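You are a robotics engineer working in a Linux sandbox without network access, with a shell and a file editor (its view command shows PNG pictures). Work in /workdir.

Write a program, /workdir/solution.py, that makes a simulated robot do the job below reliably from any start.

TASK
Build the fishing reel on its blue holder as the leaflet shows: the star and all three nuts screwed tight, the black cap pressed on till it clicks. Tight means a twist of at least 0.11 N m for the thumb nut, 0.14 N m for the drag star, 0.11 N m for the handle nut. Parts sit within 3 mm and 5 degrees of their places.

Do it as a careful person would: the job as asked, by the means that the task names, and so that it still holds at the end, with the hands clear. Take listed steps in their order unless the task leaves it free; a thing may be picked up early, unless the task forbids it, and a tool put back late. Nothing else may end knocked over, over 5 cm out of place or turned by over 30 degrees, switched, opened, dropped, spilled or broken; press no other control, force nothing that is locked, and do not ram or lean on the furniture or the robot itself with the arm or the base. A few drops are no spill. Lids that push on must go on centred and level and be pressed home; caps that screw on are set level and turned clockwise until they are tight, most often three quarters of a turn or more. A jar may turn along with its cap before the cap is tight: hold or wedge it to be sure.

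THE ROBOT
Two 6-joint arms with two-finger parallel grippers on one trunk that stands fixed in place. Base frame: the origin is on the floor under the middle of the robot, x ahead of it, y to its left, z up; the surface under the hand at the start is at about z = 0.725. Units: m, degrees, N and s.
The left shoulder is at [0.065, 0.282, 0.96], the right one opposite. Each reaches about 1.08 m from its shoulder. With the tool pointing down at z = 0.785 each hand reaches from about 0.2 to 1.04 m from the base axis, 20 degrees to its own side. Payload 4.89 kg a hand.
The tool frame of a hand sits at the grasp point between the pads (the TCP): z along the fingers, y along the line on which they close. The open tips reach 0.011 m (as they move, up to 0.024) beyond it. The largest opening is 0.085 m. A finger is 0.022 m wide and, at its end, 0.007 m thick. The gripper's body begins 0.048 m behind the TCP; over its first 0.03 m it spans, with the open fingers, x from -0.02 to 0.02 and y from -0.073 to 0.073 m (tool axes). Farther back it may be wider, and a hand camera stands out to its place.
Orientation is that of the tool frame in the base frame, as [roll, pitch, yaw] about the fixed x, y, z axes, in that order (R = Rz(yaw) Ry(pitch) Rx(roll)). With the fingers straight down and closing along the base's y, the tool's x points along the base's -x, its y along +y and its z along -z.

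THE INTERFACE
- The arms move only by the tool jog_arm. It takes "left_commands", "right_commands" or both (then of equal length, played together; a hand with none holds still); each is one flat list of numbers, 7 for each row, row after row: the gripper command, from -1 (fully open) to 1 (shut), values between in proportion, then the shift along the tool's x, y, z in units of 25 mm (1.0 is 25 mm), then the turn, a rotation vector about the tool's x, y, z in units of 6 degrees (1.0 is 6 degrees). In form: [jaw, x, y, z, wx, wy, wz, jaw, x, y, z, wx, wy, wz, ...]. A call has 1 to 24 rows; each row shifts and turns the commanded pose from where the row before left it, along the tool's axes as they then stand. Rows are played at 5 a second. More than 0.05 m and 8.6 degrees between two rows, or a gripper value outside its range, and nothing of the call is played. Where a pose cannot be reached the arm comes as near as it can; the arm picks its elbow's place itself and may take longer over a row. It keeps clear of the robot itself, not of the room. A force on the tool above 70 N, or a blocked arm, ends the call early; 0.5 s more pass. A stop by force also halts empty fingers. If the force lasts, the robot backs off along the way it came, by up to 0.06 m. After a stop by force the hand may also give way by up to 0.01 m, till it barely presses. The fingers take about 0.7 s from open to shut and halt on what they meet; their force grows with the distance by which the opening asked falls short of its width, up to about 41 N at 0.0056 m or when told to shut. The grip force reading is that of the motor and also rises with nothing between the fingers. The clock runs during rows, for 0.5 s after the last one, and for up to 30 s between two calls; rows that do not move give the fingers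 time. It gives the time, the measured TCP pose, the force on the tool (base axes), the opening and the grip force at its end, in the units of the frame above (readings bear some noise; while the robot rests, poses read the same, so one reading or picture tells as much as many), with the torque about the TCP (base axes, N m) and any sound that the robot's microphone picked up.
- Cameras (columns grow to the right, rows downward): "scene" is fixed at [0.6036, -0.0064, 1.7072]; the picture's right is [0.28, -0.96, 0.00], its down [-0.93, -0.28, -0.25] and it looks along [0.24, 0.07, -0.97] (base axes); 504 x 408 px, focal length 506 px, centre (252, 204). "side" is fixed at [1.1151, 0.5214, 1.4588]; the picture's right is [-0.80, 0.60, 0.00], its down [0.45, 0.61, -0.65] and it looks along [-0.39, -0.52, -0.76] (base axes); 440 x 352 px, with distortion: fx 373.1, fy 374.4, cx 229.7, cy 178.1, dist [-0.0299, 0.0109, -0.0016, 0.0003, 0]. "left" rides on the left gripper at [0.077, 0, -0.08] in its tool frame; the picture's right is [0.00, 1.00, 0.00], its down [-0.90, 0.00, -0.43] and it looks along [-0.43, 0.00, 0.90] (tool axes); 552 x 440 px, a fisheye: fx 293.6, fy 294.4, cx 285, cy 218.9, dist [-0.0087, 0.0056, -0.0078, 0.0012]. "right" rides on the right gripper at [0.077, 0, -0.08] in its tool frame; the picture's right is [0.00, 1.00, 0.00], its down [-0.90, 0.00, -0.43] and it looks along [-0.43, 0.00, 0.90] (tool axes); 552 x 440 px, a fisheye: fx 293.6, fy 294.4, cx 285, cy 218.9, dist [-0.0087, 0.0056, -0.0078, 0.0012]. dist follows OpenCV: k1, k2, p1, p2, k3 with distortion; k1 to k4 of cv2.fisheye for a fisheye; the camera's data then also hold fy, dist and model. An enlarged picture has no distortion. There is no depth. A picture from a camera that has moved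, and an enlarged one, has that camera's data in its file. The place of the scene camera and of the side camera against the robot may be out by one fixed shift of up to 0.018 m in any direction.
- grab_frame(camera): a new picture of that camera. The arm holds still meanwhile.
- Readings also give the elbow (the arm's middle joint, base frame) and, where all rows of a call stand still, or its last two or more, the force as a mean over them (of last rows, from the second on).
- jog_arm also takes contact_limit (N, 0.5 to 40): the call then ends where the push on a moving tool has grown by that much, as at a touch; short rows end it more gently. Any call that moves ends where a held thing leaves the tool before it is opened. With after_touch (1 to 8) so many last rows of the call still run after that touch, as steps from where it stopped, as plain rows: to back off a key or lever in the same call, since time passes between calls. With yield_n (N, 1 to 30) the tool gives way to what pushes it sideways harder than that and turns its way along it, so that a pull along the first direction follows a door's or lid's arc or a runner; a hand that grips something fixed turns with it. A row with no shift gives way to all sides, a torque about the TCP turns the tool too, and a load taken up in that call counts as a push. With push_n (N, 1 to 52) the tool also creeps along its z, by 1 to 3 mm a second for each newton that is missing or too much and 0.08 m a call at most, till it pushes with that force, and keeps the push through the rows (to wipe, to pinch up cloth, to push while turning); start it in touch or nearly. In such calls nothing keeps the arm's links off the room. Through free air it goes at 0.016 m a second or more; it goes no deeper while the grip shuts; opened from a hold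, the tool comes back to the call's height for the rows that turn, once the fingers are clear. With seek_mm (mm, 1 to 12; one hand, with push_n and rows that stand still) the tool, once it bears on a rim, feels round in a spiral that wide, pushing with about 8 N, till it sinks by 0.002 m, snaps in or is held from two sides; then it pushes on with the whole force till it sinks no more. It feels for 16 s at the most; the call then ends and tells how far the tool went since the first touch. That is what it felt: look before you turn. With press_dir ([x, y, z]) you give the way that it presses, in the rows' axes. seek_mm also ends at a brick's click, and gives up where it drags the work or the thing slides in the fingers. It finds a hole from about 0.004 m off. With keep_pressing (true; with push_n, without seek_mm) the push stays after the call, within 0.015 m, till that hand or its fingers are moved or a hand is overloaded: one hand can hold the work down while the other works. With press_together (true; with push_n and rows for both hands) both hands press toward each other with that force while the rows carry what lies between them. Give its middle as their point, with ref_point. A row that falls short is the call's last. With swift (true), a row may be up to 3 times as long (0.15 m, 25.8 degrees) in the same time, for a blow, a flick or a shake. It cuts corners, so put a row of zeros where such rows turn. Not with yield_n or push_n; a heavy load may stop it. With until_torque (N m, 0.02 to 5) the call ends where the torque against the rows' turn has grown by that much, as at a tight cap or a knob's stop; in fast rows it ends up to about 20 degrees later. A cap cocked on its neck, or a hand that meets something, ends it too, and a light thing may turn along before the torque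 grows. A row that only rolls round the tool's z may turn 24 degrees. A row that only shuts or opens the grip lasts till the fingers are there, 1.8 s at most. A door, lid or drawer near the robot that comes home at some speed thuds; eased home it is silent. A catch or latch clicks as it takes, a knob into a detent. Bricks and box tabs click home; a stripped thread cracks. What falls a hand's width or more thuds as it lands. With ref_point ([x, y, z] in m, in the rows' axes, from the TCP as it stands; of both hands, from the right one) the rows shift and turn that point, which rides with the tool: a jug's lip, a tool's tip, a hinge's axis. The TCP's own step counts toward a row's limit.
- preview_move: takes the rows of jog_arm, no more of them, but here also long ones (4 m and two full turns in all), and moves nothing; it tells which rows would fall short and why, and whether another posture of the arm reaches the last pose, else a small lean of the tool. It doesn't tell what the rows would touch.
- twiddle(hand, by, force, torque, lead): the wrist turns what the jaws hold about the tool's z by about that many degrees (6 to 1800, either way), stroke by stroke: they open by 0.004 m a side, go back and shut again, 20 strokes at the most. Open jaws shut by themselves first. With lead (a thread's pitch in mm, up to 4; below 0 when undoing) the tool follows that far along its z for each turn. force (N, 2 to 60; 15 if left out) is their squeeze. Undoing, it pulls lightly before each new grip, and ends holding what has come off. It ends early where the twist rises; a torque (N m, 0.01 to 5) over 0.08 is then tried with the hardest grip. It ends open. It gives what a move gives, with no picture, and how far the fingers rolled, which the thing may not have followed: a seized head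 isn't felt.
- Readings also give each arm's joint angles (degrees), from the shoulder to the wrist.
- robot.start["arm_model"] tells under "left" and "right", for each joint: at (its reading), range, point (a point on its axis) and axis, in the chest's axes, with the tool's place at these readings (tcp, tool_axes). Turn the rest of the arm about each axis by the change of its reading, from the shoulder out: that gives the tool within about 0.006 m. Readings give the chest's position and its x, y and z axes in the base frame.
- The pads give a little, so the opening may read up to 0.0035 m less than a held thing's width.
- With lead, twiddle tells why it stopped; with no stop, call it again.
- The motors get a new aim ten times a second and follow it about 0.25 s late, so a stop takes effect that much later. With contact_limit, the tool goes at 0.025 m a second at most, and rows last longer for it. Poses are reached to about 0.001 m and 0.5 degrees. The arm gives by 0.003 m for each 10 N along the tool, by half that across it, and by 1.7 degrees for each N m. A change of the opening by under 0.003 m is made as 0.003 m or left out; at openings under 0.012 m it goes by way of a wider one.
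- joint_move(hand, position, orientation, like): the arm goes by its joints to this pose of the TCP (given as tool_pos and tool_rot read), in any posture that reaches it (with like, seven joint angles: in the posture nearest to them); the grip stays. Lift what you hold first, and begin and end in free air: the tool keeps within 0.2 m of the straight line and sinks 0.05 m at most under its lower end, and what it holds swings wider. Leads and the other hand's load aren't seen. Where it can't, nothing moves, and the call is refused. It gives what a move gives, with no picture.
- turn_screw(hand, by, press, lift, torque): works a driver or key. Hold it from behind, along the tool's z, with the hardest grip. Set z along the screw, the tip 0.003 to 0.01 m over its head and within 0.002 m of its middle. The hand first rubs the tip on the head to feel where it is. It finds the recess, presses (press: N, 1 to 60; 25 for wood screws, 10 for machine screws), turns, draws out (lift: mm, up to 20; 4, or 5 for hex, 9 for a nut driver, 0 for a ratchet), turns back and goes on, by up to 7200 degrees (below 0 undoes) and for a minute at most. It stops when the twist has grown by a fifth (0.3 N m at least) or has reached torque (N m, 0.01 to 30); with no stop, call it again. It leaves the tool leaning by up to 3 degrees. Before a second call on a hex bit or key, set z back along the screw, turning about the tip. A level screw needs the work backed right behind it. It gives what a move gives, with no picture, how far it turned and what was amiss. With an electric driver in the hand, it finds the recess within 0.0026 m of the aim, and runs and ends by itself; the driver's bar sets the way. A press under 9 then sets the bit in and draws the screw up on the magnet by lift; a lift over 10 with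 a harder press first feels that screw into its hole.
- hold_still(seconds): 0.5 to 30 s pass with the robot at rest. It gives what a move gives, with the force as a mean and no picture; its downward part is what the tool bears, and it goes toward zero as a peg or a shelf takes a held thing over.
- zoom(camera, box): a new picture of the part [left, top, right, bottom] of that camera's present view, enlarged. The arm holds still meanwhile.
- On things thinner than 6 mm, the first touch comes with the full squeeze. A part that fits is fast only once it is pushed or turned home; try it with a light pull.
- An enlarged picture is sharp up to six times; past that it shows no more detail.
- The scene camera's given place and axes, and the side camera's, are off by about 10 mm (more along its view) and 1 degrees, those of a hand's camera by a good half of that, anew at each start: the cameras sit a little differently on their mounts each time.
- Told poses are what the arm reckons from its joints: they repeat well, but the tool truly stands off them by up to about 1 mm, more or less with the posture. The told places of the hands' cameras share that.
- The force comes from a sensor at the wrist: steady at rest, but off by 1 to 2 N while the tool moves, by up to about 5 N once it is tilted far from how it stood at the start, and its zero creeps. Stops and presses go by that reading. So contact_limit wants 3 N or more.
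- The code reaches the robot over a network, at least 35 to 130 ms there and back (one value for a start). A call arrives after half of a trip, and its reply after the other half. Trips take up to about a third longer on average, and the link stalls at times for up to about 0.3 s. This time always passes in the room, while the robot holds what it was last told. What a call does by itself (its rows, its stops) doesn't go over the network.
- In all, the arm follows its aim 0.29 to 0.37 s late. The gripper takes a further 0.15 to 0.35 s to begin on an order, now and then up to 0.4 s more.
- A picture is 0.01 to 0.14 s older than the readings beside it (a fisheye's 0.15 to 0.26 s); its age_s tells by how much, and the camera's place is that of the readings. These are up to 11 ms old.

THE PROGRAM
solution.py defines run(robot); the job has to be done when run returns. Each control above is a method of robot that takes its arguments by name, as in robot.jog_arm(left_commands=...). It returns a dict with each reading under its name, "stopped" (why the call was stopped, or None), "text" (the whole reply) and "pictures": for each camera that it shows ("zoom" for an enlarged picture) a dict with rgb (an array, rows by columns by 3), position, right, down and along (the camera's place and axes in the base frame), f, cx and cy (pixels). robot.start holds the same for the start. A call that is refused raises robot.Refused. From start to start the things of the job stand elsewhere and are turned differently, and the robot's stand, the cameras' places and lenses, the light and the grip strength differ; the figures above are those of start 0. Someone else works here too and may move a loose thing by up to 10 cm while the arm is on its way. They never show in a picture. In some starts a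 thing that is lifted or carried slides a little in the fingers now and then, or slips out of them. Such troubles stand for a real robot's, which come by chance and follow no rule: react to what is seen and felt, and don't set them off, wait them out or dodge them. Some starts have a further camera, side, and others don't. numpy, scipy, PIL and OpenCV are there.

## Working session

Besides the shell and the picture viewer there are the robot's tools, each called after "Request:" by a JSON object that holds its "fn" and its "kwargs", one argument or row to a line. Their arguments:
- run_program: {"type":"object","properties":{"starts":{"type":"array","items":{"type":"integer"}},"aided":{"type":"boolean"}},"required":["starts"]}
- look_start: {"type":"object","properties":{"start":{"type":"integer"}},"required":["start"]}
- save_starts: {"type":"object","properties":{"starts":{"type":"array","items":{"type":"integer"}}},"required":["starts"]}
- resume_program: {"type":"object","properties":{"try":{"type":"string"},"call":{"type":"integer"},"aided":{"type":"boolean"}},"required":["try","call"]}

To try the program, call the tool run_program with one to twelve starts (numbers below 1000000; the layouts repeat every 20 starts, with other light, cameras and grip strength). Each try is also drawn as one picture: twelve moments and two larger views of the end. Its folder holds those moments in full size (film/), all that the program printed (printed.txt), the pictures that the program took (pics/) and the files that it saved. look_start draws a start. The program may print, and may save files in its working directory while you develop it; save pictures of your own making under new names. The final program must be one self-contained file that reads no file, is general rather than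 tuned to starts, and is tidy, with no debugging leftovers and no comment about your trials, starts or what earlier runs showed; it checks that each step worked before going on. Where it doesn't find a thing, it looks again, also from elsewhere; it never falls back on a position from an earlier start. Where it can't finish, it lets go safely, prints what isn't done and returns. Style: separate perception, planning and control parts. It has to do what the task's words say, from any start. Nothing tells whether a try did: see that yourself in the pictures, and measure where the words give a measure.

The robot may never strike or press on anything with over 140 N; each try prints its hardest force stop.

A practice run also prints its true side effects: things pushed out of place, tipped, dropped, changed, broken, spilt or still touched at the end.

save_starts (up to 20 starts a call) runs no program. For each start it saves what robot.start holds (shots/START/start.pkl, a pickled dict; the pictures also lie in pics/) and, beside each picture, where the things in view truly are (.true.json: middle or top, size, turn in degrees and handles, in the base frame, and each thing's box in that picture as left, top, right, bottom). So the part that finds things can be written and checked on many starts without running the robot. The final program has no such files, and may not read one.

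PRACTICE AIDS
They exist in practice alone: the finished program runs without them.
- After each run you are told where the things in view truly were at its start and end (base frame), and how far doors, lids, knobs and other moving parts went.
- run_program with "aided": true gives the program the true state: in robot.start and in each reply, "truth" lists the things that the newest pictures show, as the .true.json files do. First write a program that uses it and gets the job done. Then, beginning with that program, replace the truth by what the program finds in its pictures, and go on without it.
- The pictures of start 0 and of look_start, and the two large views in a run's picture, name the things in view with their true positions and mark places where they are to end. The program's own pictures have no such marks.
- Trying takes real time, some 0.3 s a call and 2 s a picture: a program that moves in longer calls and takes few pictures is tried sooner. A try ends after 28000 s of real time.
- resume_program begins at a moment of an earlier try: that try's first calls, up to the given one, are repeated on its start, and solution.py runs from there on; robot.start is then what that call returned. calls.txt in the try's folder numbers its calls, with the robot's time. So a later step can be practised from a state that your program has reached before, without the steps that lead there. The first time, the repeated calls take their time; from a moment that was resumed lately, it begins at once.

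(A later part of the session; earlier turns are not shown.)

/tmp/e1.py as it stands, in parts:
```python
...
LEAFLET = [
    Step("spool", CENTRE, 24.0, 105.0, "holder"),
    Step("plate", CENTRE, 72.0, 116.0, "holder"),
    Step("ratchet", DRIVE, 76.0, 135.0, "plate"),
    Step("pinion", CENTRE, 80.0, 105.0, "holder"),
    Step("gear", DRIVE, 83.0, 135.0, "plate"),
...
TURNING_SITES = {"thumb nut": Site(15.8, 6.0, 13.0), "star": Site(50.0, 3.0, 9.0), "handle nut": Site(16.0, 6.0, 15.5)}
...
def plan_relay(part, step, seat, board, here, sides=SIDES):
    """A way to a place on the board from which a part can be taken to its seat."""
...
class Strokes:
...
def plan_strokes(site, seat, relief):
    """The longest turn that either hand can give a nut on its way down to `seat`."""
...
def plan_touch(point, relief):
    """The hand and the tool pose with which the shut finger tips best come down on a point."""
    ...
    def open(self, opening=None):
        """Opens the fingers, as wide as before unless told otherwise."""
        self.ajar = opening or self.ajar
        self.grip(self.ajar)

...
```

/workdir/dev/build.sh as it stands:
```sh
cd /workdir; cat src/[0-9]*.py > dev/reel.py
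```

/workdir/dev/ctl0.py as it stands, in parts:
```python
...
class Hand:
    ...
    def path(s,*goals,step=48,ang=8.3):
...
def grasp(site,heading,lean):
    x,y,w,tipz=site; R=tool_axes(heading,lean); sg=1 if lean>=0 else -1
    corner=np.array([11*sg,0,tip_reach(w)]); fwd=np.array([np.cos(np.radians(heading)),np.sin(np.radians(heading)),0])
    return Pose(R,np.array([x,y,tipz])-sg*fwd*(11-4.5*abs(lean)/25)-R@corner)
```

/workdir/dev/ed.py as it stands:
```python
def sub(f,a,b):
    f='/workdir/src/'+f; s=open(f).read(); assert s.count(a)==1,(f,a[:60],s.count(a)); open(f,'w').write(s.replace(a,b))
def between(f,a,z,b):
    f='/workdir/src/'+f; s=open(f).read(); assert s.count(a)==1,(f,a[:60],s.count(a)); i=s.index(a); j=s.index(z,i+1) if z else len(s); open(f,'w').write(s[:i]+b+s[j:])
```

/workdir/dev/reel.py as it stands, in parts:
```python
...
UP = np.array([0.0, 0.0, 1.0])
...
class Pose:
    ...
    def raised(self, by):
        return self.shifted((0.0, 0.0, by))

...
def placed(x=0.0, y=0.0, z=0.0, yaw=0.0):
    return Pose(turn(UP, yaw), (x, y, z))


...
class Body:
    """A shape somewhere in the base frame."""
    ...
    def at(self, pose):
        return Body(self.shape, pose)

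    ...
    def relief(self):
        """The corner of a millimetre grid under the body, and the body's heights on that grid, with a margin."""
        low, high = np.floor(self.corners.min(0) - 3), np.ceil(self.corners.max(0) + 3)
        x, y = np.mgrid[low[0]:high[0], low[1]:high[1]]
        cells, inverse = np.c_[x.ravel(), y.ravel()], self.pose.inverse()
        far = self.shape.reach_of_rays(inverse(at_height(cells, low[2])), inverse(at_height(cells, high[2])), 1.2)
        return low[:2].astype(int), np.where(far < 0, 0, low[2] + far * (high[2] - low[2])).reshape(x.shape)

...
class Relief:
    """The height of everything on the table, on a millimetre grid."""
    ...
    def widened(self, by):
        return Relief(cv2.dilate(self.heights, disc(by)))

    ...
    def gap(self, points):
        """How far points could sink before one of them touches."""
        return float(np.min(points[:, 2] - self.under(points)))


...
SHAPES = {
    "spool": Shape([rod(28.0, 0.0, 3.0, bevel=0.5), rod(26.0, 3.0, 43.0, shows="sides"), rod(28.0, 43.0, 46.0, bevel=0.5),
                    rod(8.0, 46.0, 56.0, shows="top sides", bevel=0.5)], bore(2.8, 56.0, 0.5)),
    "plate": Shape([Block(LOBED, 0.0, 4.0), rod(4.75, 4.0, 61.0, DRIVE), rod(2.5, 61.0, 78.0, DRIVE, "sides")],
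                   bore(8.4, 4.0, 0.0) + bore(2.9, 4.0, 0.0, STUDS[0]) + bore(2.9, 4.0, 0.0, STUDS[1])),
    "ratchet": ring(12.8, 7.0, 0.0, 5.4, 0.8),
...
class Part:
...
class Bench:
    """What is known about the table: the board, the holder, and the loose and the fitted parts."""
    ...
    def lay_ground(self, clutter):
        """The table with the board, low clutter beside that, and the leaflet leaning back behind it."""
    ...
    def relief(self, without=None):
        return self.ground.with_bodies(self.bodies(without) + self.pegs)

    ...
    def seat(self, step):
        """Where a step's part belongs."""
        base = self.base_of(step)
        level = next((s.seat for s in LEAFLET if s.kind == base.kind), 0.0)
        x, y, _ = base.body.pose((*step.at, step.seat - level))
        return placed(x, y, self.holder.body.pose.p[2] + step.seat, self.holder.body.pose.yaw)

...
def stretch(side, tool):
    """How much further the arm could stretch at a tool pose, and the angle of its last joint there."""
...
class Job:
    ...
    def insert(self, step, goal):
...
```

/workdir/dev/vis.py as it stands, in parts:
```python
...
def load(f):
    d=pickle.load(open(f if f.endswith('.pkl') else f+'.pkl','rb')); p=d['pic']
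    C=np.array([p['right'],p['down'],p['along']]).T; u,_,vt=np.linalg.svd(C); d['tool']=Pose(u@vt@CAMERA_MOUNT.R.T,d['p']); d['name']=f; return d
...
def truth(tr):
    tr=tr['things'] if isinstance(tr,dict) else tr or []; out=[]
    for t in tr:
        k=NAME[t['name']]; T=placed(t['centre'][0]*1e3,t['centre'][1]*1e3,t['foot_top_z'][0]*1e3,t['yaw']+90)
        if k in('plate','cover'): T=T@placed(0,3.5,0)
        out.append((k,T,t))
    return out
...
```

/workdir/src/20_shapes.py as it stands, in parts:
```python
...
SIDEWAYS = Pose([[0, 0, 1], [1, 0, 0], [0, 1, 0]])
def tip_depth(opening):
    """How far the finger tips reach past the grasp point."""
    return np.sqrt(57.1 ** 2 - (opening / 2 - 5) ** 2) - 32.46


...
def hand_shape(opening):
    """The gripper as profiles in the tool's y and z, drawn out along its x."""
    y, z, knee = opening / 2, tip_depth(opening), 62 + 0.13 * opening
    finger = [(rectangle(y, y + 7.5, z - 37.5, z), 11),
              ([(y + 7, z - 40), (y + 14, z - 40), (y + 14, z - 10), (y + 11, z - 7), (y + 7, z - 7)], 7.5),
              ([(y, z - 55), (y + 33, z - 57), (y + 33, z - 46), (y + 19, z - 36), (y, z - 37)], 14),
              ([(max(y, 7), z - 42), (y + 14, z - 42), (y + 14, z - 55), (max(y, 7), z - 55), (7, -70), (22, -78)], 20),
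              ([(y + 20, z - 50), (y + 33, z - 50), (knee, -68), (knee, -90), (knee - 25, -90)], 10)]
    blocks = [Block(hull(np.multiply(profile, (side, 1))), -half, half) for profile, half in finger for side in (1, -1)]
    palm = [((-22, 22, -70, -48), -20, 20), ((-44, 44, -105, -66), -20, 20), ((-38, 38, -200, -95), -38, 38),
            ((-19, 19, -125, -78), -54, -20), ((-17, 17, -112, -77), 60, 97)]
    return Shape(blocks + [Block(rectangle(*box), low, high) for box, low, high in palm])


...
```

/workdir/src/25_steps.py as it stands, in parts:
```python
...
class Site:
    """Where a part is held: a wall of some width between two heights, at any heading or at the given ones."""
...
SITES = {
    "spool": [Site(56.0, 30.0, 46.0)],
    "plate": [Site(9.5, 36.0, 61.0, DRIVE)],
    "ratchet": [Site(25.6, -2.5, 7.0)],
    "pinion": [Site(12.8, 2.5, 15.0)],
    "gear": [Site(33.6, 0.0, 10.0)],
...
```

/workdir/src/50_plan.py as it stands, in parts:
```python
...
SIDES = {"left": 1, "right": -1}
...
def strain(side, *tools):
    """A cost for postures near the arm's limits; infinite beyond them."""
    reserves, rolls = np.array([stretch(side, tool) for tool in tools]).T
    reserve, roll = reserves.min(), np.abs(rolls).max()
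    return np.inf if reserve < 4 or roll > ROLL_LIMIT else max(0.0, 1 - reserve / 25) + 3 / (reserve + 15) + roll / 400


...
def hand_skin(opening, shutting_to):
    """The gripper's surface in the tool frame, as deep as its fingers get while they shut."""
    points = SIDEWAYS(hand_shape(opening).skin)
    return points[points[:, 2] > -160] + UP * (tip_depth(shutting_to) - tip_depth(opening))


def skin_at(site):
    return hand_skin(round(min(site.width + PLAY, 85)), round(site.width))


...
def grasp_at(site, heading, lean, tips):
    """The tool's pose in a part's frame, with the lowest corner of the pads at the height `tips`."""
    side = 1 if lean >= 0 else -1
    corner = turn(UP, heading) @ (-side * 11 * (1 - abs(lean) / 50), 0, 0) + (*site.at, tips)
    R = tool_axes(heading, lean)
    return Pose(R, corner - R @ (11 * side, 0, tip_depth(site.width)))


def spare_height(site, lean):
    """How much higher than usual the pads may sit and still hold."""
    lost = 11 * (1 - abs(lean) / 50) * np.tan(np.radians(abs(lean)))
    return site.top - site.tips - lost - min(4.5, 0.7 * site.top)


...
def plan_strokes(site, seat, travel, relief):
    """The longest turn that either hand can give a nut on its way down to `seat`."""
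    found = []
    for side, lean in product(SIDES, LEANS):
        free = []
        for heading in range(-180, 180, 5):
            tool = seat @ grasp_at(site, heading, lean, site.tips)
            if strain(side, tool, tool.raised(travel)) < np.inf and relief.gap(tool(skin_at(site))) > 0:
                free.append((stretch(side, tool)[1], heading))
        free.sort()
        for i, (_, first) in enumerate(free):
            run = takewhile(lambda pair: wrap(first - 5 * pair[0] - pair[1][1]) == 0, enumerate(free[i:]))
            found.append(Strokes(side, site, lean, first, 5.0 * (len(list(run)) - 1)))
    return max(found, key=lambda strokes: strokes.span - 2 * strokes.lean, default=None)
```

```bash
cd /workdir/dev; PYTHONPATH=. python3 /tmp/e1.py && sh build.sh && python3 -c "import reel"; cat > t_plan.py <<'EOF'
import sys; sys.path.insert(0,'/workdir/dev')
from vis import *
import json
HS={0:(840,50),3:(790,-100),4:(790,100),7:(890,-100),8:(840,-50),11:(790,-50),13:(790,-50),14:(890,50),15:(840,-100),17:(840,-100),16:(890,-50),19:(790,50)}
def bench(s):
    H=placed(*HS.get(s%20,(790,0)),737); B=Bench(H)
    for k,T,t in truth(json.load(open(f'/workdir/shots/{s}/pics/000_scene.true.json'))): B.loose.append(Part(k,Body(SHAPES[k],T)))
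    B.loose.append(Part('handle nut',Body(SHAPES['handle nut'],H@placed(-100,-77,0))))
    return B
if __name__=='__main__':
  for s in map(int,sys.argv[1:]):
    B=bench(s); out=[]; t=time.process_time()
    for st in LEAFLET:
        ps=[p for p in B.loose if p.kind==st.kind]; seat=B.seat(st)
        if ps:
            p=ps[0]; here=B.relief(p); c=plan_fitting(p,st,seat,here); tag=''
            if not c:
                r=plan_relay(p,st,seat,B.board.pose,here); tag='RELAY '+(f'{r.side[0]}{180-r.grasp.tilt:.0f} {(r.goal.p-B.board.pose.p)[:2].round()} ' if r else 'FAIL ')
                if r: p.body=p.body.at(r.goal); c=plan_fitting(p,st,seat,here)
            B.loose.remove(p)
            o=f'{st.kind[:5]} {tag}'+(f'{c.side[0]}{180-c.grasp.tilt:.0f}'+(f' d{c.drop:.0f}' if c.drop>0.5 else '')+(' knob' if c.site.cost else '') if c else 'NONE')
        else: p=Part(st.kind,Body(SHAPES[st.kind],seat)); o=st.kind[:5]+' unseen'
        p.body=p.body.at(seat); B.fitted.append(p)
        if st.twist: k=plan_strokes(TURNING_SITES[st.kind],seat,B.relief(p)); o+=f' [{k.side[0]}{k.lean} {k.span:.0f}]'
        if st.push: sd,T=plan_touch(seat((0,0,16)),B.relief(p)); o+=f' [{sd[0]}{180-T.tilt:.0f} {T.yaw:.0f}]'
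        out.append(o)
    print(s,f'{time.process_time()-t:.0f}s',' | '.join(out))
EOF
python3 t_plan.py 0 1 3 5 7 8 11 14 15 16 17
```

```text
0 6s spool l0 | plate l0 | ratch l0 d7 | pinio l18 | gear l0 | carbo l0 | steel l0 | carbo l0 | steel l0 | sleev l0 | cover RELAY r18 [-60. 160.] l0 | thumb r6 [l24 215] | thumb l6 [l6 190] | cap r12 [l0 160] | star r6 [r0 320] | crank r6 | handl l0 [l0 315]
1 6s spool l0 | plate l0 | ratch l0 d7 | pinio r0 | gear l0 | carbo l0 | steel l0 | carbo l0 | steel l0 | sleev r0 | cover r0 | thumb r0 [l24 215] | thumb l0 [l6 230] | cap r0 d1 [r0 -160] | star r0 d1 [r0 320] | crank r0 | handl r0 [r0 320]
3 6s spool r0 | plate l12 | ratch r0 d7 | pinio r6 | gear r6 | carbo r0 | steel r0 | carbo r0 | steel r0 | sleev r0 | cover r0 | thumb r0 [l24 205] | thumb r0 [r6 230] | cap r0 d1 [r0 -170] | star r0 d1 [r0 315] | crank r0 knob | handl r0 [r0 315]
5 6s spool l0 | plate l0 | ratch l0 d7 | pinio l0 | gear l0 | carbo l0 | steel l0 | carbo l0 | steel l0 | sleev l0 | cover r0 | thumb l0 [l24 215] | thumb r0 [l6 230] | cap r0 d1 [r0 -160] | star r0 d1 [r0 320] | crank r0 | handl r0 [r0 320]
7 4s spool r24 d5 | plate l30 | ratch r12 d4 | pinio r0 | gear r24 | carbo r12 | steel r0 | carbo r0 | steel r6 | sleev r18 | cover r12 | thumb r0 [r0 125] | thumb r12 [r12 100] | cap r6 [r6 -170] | star r6 [r0 320] | crank r6 | handl r6 [r0 320]
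8 5s spool l6 | plate l12 | ratch r12 d4 | pinio r0 | gear l12 | carbo r6 | steel r0 | carbo r0 | steel r0 | sleev r0 | cover r12 | thumb r0 [l24 195] | thumb r18 [r6 195] | cap r0 d1 [r0 -160] | star r0 [r0 320] | crank r0 | handl r0 [r0 320]
11 6s spool l0 | plate l6 | ratch r0 d7 | pinio r6 | gear l6 | carbo r0 | steel r0 | carbo r0 | steel r0 | sleev r0 | cover r0 | thumb r0 [l24 215] | thumb r0 [r6 230] | cap r0 d1 [r0 -160] | star r0 d1 [l0 320] | crank r0 | handl r0 [l0 320]
14 4s spool l6 | plate l12 | ratch l12 d4 | pinio l12 | gear l12 | carbo l12 | steel l12 | carbo l12 | steel l12 | sleev l12 | cover r30 | thumb l0 [l24 185] | thumb l12 [l18 55] | cap l24 [l12 160] | star r18 [l18 150] | crank r24 | handl l12 [l18 140]
15 5s spool r12 | plate l18 | ratch r6 d6 | pinio RELAY FAIL NONE | gear r12 | carbo r0 | steel r0 | carbo r0 | steel r0 | sleev r6 | cover r0 | thumb r12 [r24 175] | thumb r0 [r6 230] | cap r0 d1 [r0 -170] | star r0 d1 [r0 320] | crank r0 | handl r0 [r0 320]
16 5s spool l24 d5 | plate l24 | ratch r18 d4 | pinio r12 | gear l24 | carbo r18 | steel r6 d5 | carbo r6 d3 | steel r6 d1 | sleev r6 | cover RELAY r18 [-60. 200.] l30 | thumb r6 [r0 125] | thumb r12 [r12 80] | cap r6 d8 [r12 -160] | star r6 [r0 320] | crank r12 | handl r6 [r6 150]
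17 5s spool r12 | plate l18 | ratch r6 d6 | pinio r0 | gear r12 | carbo r0 | steel r0 | carbo r0 | steel r0 | sleev r0 | cover r0 | thumb r0 [r24 175] | thumb r0 [r6 230] | cap r12 [r0 -170] | star r0 d1 [r0 320] | crank r0 | handl r0 [r0 320]
```

```bash
cd /workdir/dev; python3 - <<'EOF'
from ed import *
sub('50_plan.py','relief.gap(tool(skin_at(site))) > 1.0','relief.gap(tool(skin_at(site))) > 0')
sub('25_steps.py','"thumb nut": Site(15.8, 6.0, 13.0)','"thumb nut": Site(15.8, 6.5, 13.0)')
EOF
sh build.sh; python3 t_plan.py 2 4 6 7 9 10 12 13 14 16 18 19 | sed -e 's/carbo [lr][0-9]* | //g; s/steel [lr][0-9]* | //g'; python3 - <<'EOF'
from t_plan import *
B=bench(15); p=[p for p in B.loose if p.kind=='pinion'][0]; print(p.body.pose.p-B.board.pose.p)
for st in LEAFLET[:3]:
    q=[q for q in B.loose if q.kind==st.kind][0]; B.loose.remove(q); q.body=q.body.at(B.seat(st)); B.fitted.append(q)
for q in B.loose:
    if np.linalg.norm(q.body.pose.p-p.body.pose.p)<120: print(q.kind,q.body.pose.p-B.board.pose.p)
R=B.relief(); site=SITES['pinion'][0]
for side in SIDES:
  for lean in (-12,-6,0,6,12,18,24,30,36):
    o=[]
    for h in range(-180,180,10):
        T=placed(*p.body.pose.p)@grasp_at(site,h,lean,site.tips)
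        if strain(side,T,T.raised(60))<np.inf: o.append((R.gap(T(skin_at(site))),h))
    print(side,lean,[(round(g,1),h) for g,h in sorted(o)[-3:]],round(spare_height(site,lean),1))
EOF
```

```text
2 6s spool l0 | plate l0 | ratch l0 d7 | pinio l0 | gear l0 | sleev l0 | cover r0 | thumb r0 [l0 320] | thumb l0 [l0 320] | cap r0 d1 [r0 -160] | star r0 d1 [r0 320] | crank r0 | handl r0 [r0 320]
4 6s spool l0 | plate l0 | ratch l0 d7 | pinio l0 | gear l0 | sleev l0 | cover l6 | thumb l0 [l0 320] | thumb l0 [l0 320] | cap l0 d1 [l0 170] | star l0 d1 [l0 320] | crank r6 | handl l0 [l0 320]
6 6s spool l0 | plate l0 | ratch l0 d7 | pinio l0 | gear l0 | sleev r0 | cover r0 | thumb l0 [l0 320] | thumb r0 [l0 320] | cap r0 d1 [r0 -160] | star r0 d1 [r0 320] | crank r0 | handl r0 [r0 320]
7 4s spool r24 d5 | plate l30 | ratch r12 d4 | pinio r0 | gear r24 | sleev r18 | cover r12 | thumb r0 [r0 320] | thumb r12 [r12 130] | cap r6 [r6 -170] | star r6 [r0 320] | crank r6 | handl r6 [r0 320]
9 6s spool l0 | plate l0 | ratch l0 d7 | pinio l0 | gear l0 | sleev l0 | cover r0 | thumb r0 [l0 320] | thumb r0 [l0 320] | cap r0 d1 [r0 -160] | star r0 d1 [r0 320] | crank r0 | handl r0 [r0 320]
10 7s spool l0 | plate l0 | ratch l0 d7 | pinio r0 | gear l0 | sleev l0 | cover r0 | thumb RELAY FAIL NONE [l0 320] | thumb l0 [l0 320] | cap r0 d1 [r0 -160] | star r0 d1 [r0 320] | crank r0 | handl r0 [r0 320]
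12 7s spool l0 | plate l0 | ratch l0 d7 | pinio l0 | gear l0 | sleev r0 | cover r0 | thumb r0 [l0 320] | thumb RELAY FAIL NONE [l0 320] | cap r0 d1 [r0 -160] | star r0 d1 [r0 320] | crank r0 | handl r0 [r0 320]
13 6s spool l0 | plate l6 | ratch r0 d7 | pinio r0 | gear l6 | sleev r0 | cover r0 | thumb l6 [l0 320] | thumb r0 [l0 315] | cap r0 d1 [r0 -160] | star r0 d1 [l0 320] | crank r0 | handl r0 [l0 320]
14 4s spool l6 | plate l12 | ratch l12 d4 | pinio l12 | gear l12 | sleev l12 | cover r30 | thumb l0 [l0 320] | thumb l12 [l12 95] | cap l24 [l12 160] | star r18 [l18 150] | crank r24 | handl l12 [l18 140]
16 5s spool l24 d5 | plate l24 | ratch r18 d4 | pinio r12 | gear l24 | steel r6 d5 | carbo r6 d3 | steel r6 d1 | sleev r6 | cover RELAY r18 [-60. 200.] l30 | thumb r6 [r0 320] | thumb r12 [r12 85] | cap r6 d8 [r12 -160] | star r6 [r0 320] | crank r12 | handl r6 [r6 150]
18 7s spool l0 | plate l0 | ratch l0 d7 | pinio l0 | gear l0 | sleev r0 | cover r0 | thumb l0 [l0 320] | thumb r0 [l0 320] | cap r0 d1 [r0 -160] | star r0 d1 [r0 320] | crank r0 | handl r0 [r0 320]
19 6s spool l0 | plate l0 | ratch l0 d7 | pinio l0 | gear l0 | sleev r0 | cover r0 | thumb l0 [r0 320] | thumb l0 [l0 320] | cap r0 d1 [l0 160] | star r0 d1 [l0 320] | crank r0 | handl l0 [l0 320]
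[73. 28.  0.]
pinion [73. 28.  0.]
left -12 [] 6.2
left -6 [] 7.0
left 0 [] 8.0
left 6 [] 7.0
left 12 [] 6.2
left 18 [(-66.7, -50), (-62.6, -20), (-58.6, -10)] 5.7
left 24 [(-57.7, 10), (-51.2, -70), (-40.0, -10)] 5.5
left 30 [(-51.3, -80), (-51.3, -70), (-51.3, -60)] 5.5
left 36 [(-51.5, -80), (-51.5, -70), (-50.6, -60)] 5.8
right -12 [(-34.1, 160), (-28.4, -140), (-28.2, 170)] 6.2
right -6 [(-25.8, 160), (-25.0, -140), (-19.9, 170)] 7.0
right 0 [] 8.0
right 6 [(-20.4, 20), (-19.9, -10), (-14.7, 0)] 7.0
right 12 [(-32.1, 20), (-28.2, -10), (-26.5, 0)] 6.2
right 18 [(-49.6, 0), (-42.8, 10), (-40.8, 20)] 5.7
right 24 [(-57.7, 10), (-52.3, 20), (-40.0, -10)] 5.5
right 30 [(-63.8, -50), (-58.9, 30), (-51.3, -60)] 5.5
right 36 [(-64.0, 30), (-63.0, -50), (-50.6, -60)] 5.8
```

```bash
cd /workdir/dev; python3 - <<'EOF'
from t_plan import *
for s in range(20):
    B=bench(s); print(s,B.board.pose.p[:2],[(q.kind[:7],*np.int32((q.body.pose.p-B.board.pose.p)[:2]).tolist()) for q in B.loose if q.body.pose.p[0]-B.board.pose.p[0]>30 and abs(q.body.pose.p[1]-B.board.pose.p[1])<100])
for s,kind,n in ((15,'pinion',3),(10,'thumb nut',11),(12,'thumb nut',12),(15,'pinion',0),(10,'thumb nut',0),(12,'thumb nut',0)):
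  B=bench(s); p=max([p for p in B.loose if p.kind==kind],key=lambda p:-np.linalg.norm(p.body.pose.p-B.board.pose.p-(70,0,0))); print(s,kind,n,p.body.pose.p-B.board.pose.p)
  for st in LEAFLET[:n]:
    q=[q for q in B.loose if q.kind==st.kind and q is not p][0]; B.loose.remove(q); q.body=q.body.at(B.seat(st)); B.fitted.append(q)
  R=B.relief(); site=SITES[kind][0]; o=[]
  for side in SIDES:
    for lean in (-12,-9,-6,-4,-2,0,2,4,6,9,12,18,24,30,36,45):
      for h in range(-180,180,5):
        T=placed(*p.body.pose.p)@grasp_at(site,h,lean,site.tips)
        if strain(side,T)<np.inf: o.append((round(R.gap(T(skin_at(site)))+spare_height(site,lean),1),side[0],lean,h,round(stretch(side,T)[0]),round(stretch(side,T.raised(60))[0]),round(stretch(side,T)[1])))
  print([tuple(map(lambda v:v if isinstance(v,str) else float(v),a)) for a in sorted(o)[-9:]])
EOF
```

```text
0 [840.  50.] []
1 [790.   0.] [('pinion', 91, -61), ('sleeve', 76, -1)]
2 [790.   0.] [('thumb n', 81, -40)]
3 [ 790. -100.] [('pinion', 131, -93)]
4 [790. 100.] []
5 [790.   0.] [('pinion', 73, 27), ('sleeve', 48, 74), ('thumb n', 82, -80)]
6 [790.   0.] []
7 [ 890. -100.] [('sleeve', 82, 39)]
8 [840. -50.] []
9 [790.   0.] [('thumb n', 95, -59)]
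10 [790.   0.] [('thumb n', 73, -4)]
11 [790. -50.] [('pinion', 133, -73)]
12 [790.   0.] [('pinion', 77, 39), ('thumb n', 81, -13)]
13 [790. -50.] [('pinion', 94, -83)]
14 [890.  50.] []
15 [ 840. -100.] [('pinion', 73, 28)]
16 [890. -50.] []
17 [ 840. -100.] [('pinion', 38, 71)]
18 [790.   0.] []
19 [790.  50.] [('pinion', 86, 27)]
15 pinion 3 [73. 28.  0.]
[(0.9, 'r', 2.0, 5.0, 13.0, 7.0, 9.0), (1.3, 'r', 0.0, -5.0, 4.0, -1.0, 19.0), (1.3, 'r', 0.0, 0.0, 4.0, -1.0, 14.0), (1.3, 'r', 0.0, 5.0, 4.0, -1.0, 9.0), (1.3, 'r', 0.0, 175.0, 4.0, -1.0, -161.0), (1.7, 'r', 4.0, 5.0, 21.0, 16.0, 9.0), (3.0, 'r', 2.0, 10.0, 13.0, 8.0, 4.0), (5.6, 'r', 0.0, 10.0, 4.0, -1.0, 4.0), (5.6, 'r', 0.0, 15.0, 4.0, -1.0, -1.0)]
10 thumb nut 11 [73. -4.  0.]
[(-3.8, 'r', -4.0, -10.0, 6.0, 0.0, 28.0), (-3.6, 'r', 4.0, -180.0, 5.0, -1.0, -162.0), (-3.6, 'r', 4.0, 170.0, 6.0, 0.0, -152.0), (-3.6, 'r', 4.0, 175.0, 6.0, -1.0, -157.0), (-3.5, 'l', 0.0, -180.0, 18.0, 12.0, 161.0), (-3.5, 'r', 0.0, -180.0, 21.0, 16.0, -161.0), (-2.2, 'l', 2.0, -180.0, 9.0, 3.0, 161.0), (-2.2, 'r', 2.0, -180.0, 13.0, 7.0, -161.0), (-2.2, 'r', 2.0, 175.0, 13.0, 8.0, -156.0)]
12 thumb nut 12 [ 81. -13.   0.]
[(0.5, 'r', 9.0, 135.0, 4.0, -2.0, -119.0), (1.5, 'l', -2.0, -175.0, 14.0, 8.0, 155.0), (1.5, 'l', -2.0, -170.0, 13.0, 8.0, 150.0), (1.5, 'l', -2.0, -165.0, 13.0, 7.0, 145.0), (1.5, 'l', -2.0, -160.0, 12.0, 7.0, 140.0), (3.5, 'l', 0.0, -175.0, 6.0, 1.0, 155.0), (3.5, 'l', 0.0, -170.0, 6.0, 1.0, 150.0), (3.5, 'l', 0.0, -165.0, 6.0, 1.0, 145.0), (3.5, 'l', 0.0, -160.0, 6.0, 1.0, 140.0)]
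15 pinion 0 [73. 28.  0.]
[(0.9, 'r', 2.0, 5.0, 13.0, 7.0, 9.0), (1.3, 'r', 0.0, -5.0, 4.0, -1.0, 19.0), (1.3, 'r', 0.0, 0.0, 4.0, -1.0, 14.0), (1.3, 'r', 0.0, 5.0, 4.0, -1.0, 9.0), (1.3, 'r', 0.0, 175.0, 4.0, -1.0, -161.0), (1.7, 'r', 4.0, 5.0, 21.0, 16.0, 9.0), (3.0, 'r', 2.0, 10.0, 13.0, 8.0, 4.0), (5.6, 'r', 0.0, 10.0, 4.0, -1.0, 4.0), (5.6, 'r', 0.0, 15.0, 4.0, -1.0, -1.0)]
10 thumb nut 0 [73. -4.  0.]
[(-0.4, 'r', -2.0, 5.0, 13.0, 7.0, 14.0), (-0.4, 'r', -2.0, 10.0, 12.0, 7.0, 9.0), (-0.3, 'l', -2.0, 0.0, 9.0, 3.0, -19.0), (-0.3, 'r', -4.0, -15.0, 7.0, 1.0, 33.0), (-0.3, 'r', -4.0, -10.0, 6.0, 0.0, 28.0), (-0.3, 'r', -2.0, 0.0, 13.0, 7.0, 19.0), (-0.1, 'r', -4.0, -5.0, 6.0, -1.0, 23.0), (-0.1, 'r', -4.0, 5.0, 4.0, -2.0, 14.0), (0.1, 'r', -4.0, 0.0, 5.0, -1.0, 18.0)]
12 thumb nut 0 [ 81. -13.   0.]
[(8.5, 'l', 0.0, -170.0, 6.0, 1.0, 150.0), (8.5, 'l', 0.0, -165.0, 6.0, 1.0, 145.0), (8.5, 'l', 0.0, -160.0, 6.0, 1.0, 140.0), (8.5, 'l', 0.0, 10.0, 6.0, 1.0, -30.0), (8.5, 'l', 0.0, 15.0, 6.0, 1.0, -35.0), (8.5, 'l', 0.0, 20.0, 6.0, 1.0, -40.0), (8.5, 'r', 0.0, 10.0, 18.0, 13.0, 8.0), (8.5, 'r', 0.0, 15.0, 18.0, 13.0, 3.0), (8.5, 'r', 0.0, 20.0, 18.0, 13.0, -2.0)]
```

```bash
cd /workdir/dev; python3 - <<'EOF'
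from ed import *
sub('20_shapes.py','''((-38, 38, -200, -95), -38, 38),
            ((-19, 19, -125, -78), -54, -20), ((-17, 17, -112, -77), 60, 97)]''','''((-38, 38, -150, -95), -38, 38),
            ((-48, 48, -290, -150), -48, 48), ((-21, 21, -125, -75), -55, -20), ((-20, 20, -112, -72), 58, 99)]''')
sub('50_plan.py','''    points = SIDEWAYS(hand_shape(opening).skin)
    return points[points[:, 2] > -160] + UP * (tip_depth(shutting_to) - tip_depth(opening))''','''    points = SIDEWAYS(hand_shape(opening).skin)
    points = points[(points[:, 2] > -130) | (np.arange(len(points)) % 5 == 0)]
    return points + UP * (tip_depth(shutting_to) - tip_depth(opening))''')
sub('50_plan.py','''    lost = 11 * (1 - abs(lean) / 50) * np.tan(np.radians(abs(lean)))
''','''    behind, slope = 11 * (1 - abs(lean) / 50), np.tan(np.radians(abs(lean)))
    lost = behind * slope if behind >= 0 else -behind / slope
''')
EOF
sh build.sh; python3 - <<'EOF'
from t_plan import *
print(len(hand_skin(25,16)))
for s,kind,n in ((15,'pinion',3),(10,'thumb nut',11),(10,'thumb nut',12),(12,'thumb nut',12),(12,'pinion',3),(1,'sleeve',9),(5,'pinion',3),(19,'pinion',3),(7,'sleeve',9),(2,'thumb nut',11),(17,'pinion',3)):
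  B=bench(s); p=max([p for p in B.loose if p.kind==kind],key=lambda p:-np.linalg.norm(p.body.pose.p-B.board.pose.p-(70,0,0))); print(s,kind,n,p.body.pose.p-B.board.pose.p)
  x,y=np.indices(Relief.SIZE)+(Relief.ORIGIN-B.board.pose.p[:2])[:,None,None]; B.lay_ground((x>132)&(abs(y)<200))
  for st in LEAFLET[:n]:
    q=([q for q in B.loose if q.kind==st.kind and q is not p]+[None])[0]
    if q: B.loose.remove(q); q.body=q.body.at(B.seat(st)); B.fitted.append(q)
  R=B.relief(); R0=B.relief(p); site=SITES[kind][0]; o=[]; Ws=[R0.widened(w) for w in (2,4,6,9)]
  for side in SIDES:
    for lean in (0,3,6,12,18,24,30,36,42,48,54,60,66):
      for h in range(-180,180,5):
        T=placed(*p.body.pose.p)@grasp_at(site,h,lean,site.tips)
        if strain(side,T,T.raised(60))<np.inf:
            pts=T(skin_at(site)); sp=spare_height(site,lean)
            if R.gap(pts)+sp>0.4: o.append((sum(W.gap(pts)+sp>0.4 for W in Ws),-lean,side[0],h))
  print('   ',len(o),sorted(o)[-8:], 'low',sorted(a for a in o if a[1]>=-30)[-3:])
EOF
```

```text
8775
15 pinion 3 [73. 28.  0.]
    0 [] low []
10 thumb nut 11 [73. -4.  0.]
    0 [] low []
10 thumb nut 12 [73. -4.  0.]
    0 [] low []
12 thumb nut 12 [ 81. -13.   0.]
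    0 [] low []
12 pinion 3 [77. 39.  0.]
    88 [(np.int64(3), -12, 'l', -130), (np.int64(3), -6, 'l', -155), (np.int64(3), -6, 'l', -150), (np.int64(3), -6, 'l', -145), (np.int64(3), -6, 'l', -140), (np.int64(3), 0, 'l', 0), (np.int64(3), 0, 'l', 5), (np.int64(3), 0, 'l', 10)] low [(np.int64(3), 0, 'l', 0), (np.int64(3), 0, 'l', 5), (np.int64(3), 0, 'l', 10)]
1 sleeve 9 [76. -1.  0.]
    11 [(np.int64(0), 0, 'r', -15), (np.int64(0), 0, 'r', 165), (np.int64(1), -3, 'l', -5), (np.int64(1), -3, 'r', -5), (np.int64(1), 0, 'l', -10), (np.int64(1), 0, 'l', -5), (np.int64(1), 0, 'r', -10), (np.int64(1), 0, 'r', -5)] low [(np.int64(1), 0, 'l', -5), (np.int64(1), 0, 'r', -10), (np.int64(1), 0, 'r', -5)]
5 pinion 3 [73. 27.  0.]
    5 [(np.int64(0), 0, 'l', -5), (np.int64(0), 0, 'l', 10), (np.int64(0), 0, 'l', 15), (np.int64(1), 0, 'l', 0), (np.int64(1), 0, 'l', 5)] low [(np.int64(0), 0, 'l', 15), (np.int64(1), 0, 'l', 0), (np.int64(1), 0, 'l', 5)]
19 pinion 3 [86. 27.  0.]
    74 [(np.int64(3), -3, 'l', -15), (np.int64(3), 0, 'l', -20), (np.int64(3), 0, 'l', -5), (np.int64(4), -6, 'l', -5), (np.int64(4), -3, 'l', -10), (np.int64(4), -3, 'l', -5), (np.int64(4), 0, 'l', -15), (np.int64(4), 0, 'l', -10)] low [(np.int64(4), -3, 'l', -5), (np.int64(4), 0, 'l', -15), (np.int64(4), 0, 'l', -10)]
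7 sleeve 9 [82. 39.  0.]
    4 [(np.int64(0), -54, 'l', -65), (np.int64(0), -48, 'l', -70), (np.int64(1), -54, 'l', -70), (np.int64(2), -54, 'l', -75)] low []
2 thumb nut 11 [ 81. -40.   0.]
    112 [(np.int64(4), -24, 'r', 110), (np.int64(4), -24, 'r', 115), (np.int64(4), -18, 'r', 95), (np.int64(4), -18, 'r', 120), (np.int64(4), -18, 'r', 125), (np.int64(4), -6, 'r', 150), (np.int64(4), -3, 'r', 150), (np.int64(4), -3, 'r', 165)] low [(np.int64(4), -6, 'r', 150), (np.int64(4), -3, 'r', 150), (np.int64(4), -3, 'r', 165)]
17 pinion 3 [38. 71.  0.]
    117 [(np.int64(4), -12, 'l', -85), (np.int64(4), -12, 'l', -80), (np.int64(4), -6, 'r', -80), (np.int64(4), -3, 'r', -105), (np.int64(4), -3, 'r', -100), (np.int64(4), -3, 'r', -95), (np.int64(4), -3, 'r', -90), (np.int64(4), -3, 'r', -85)] low [(np.int64(4), -3, 'r', -95), (np.int64(4), -3, 'r', -90), (np.int64(4), -3, 'r', -85)]
```

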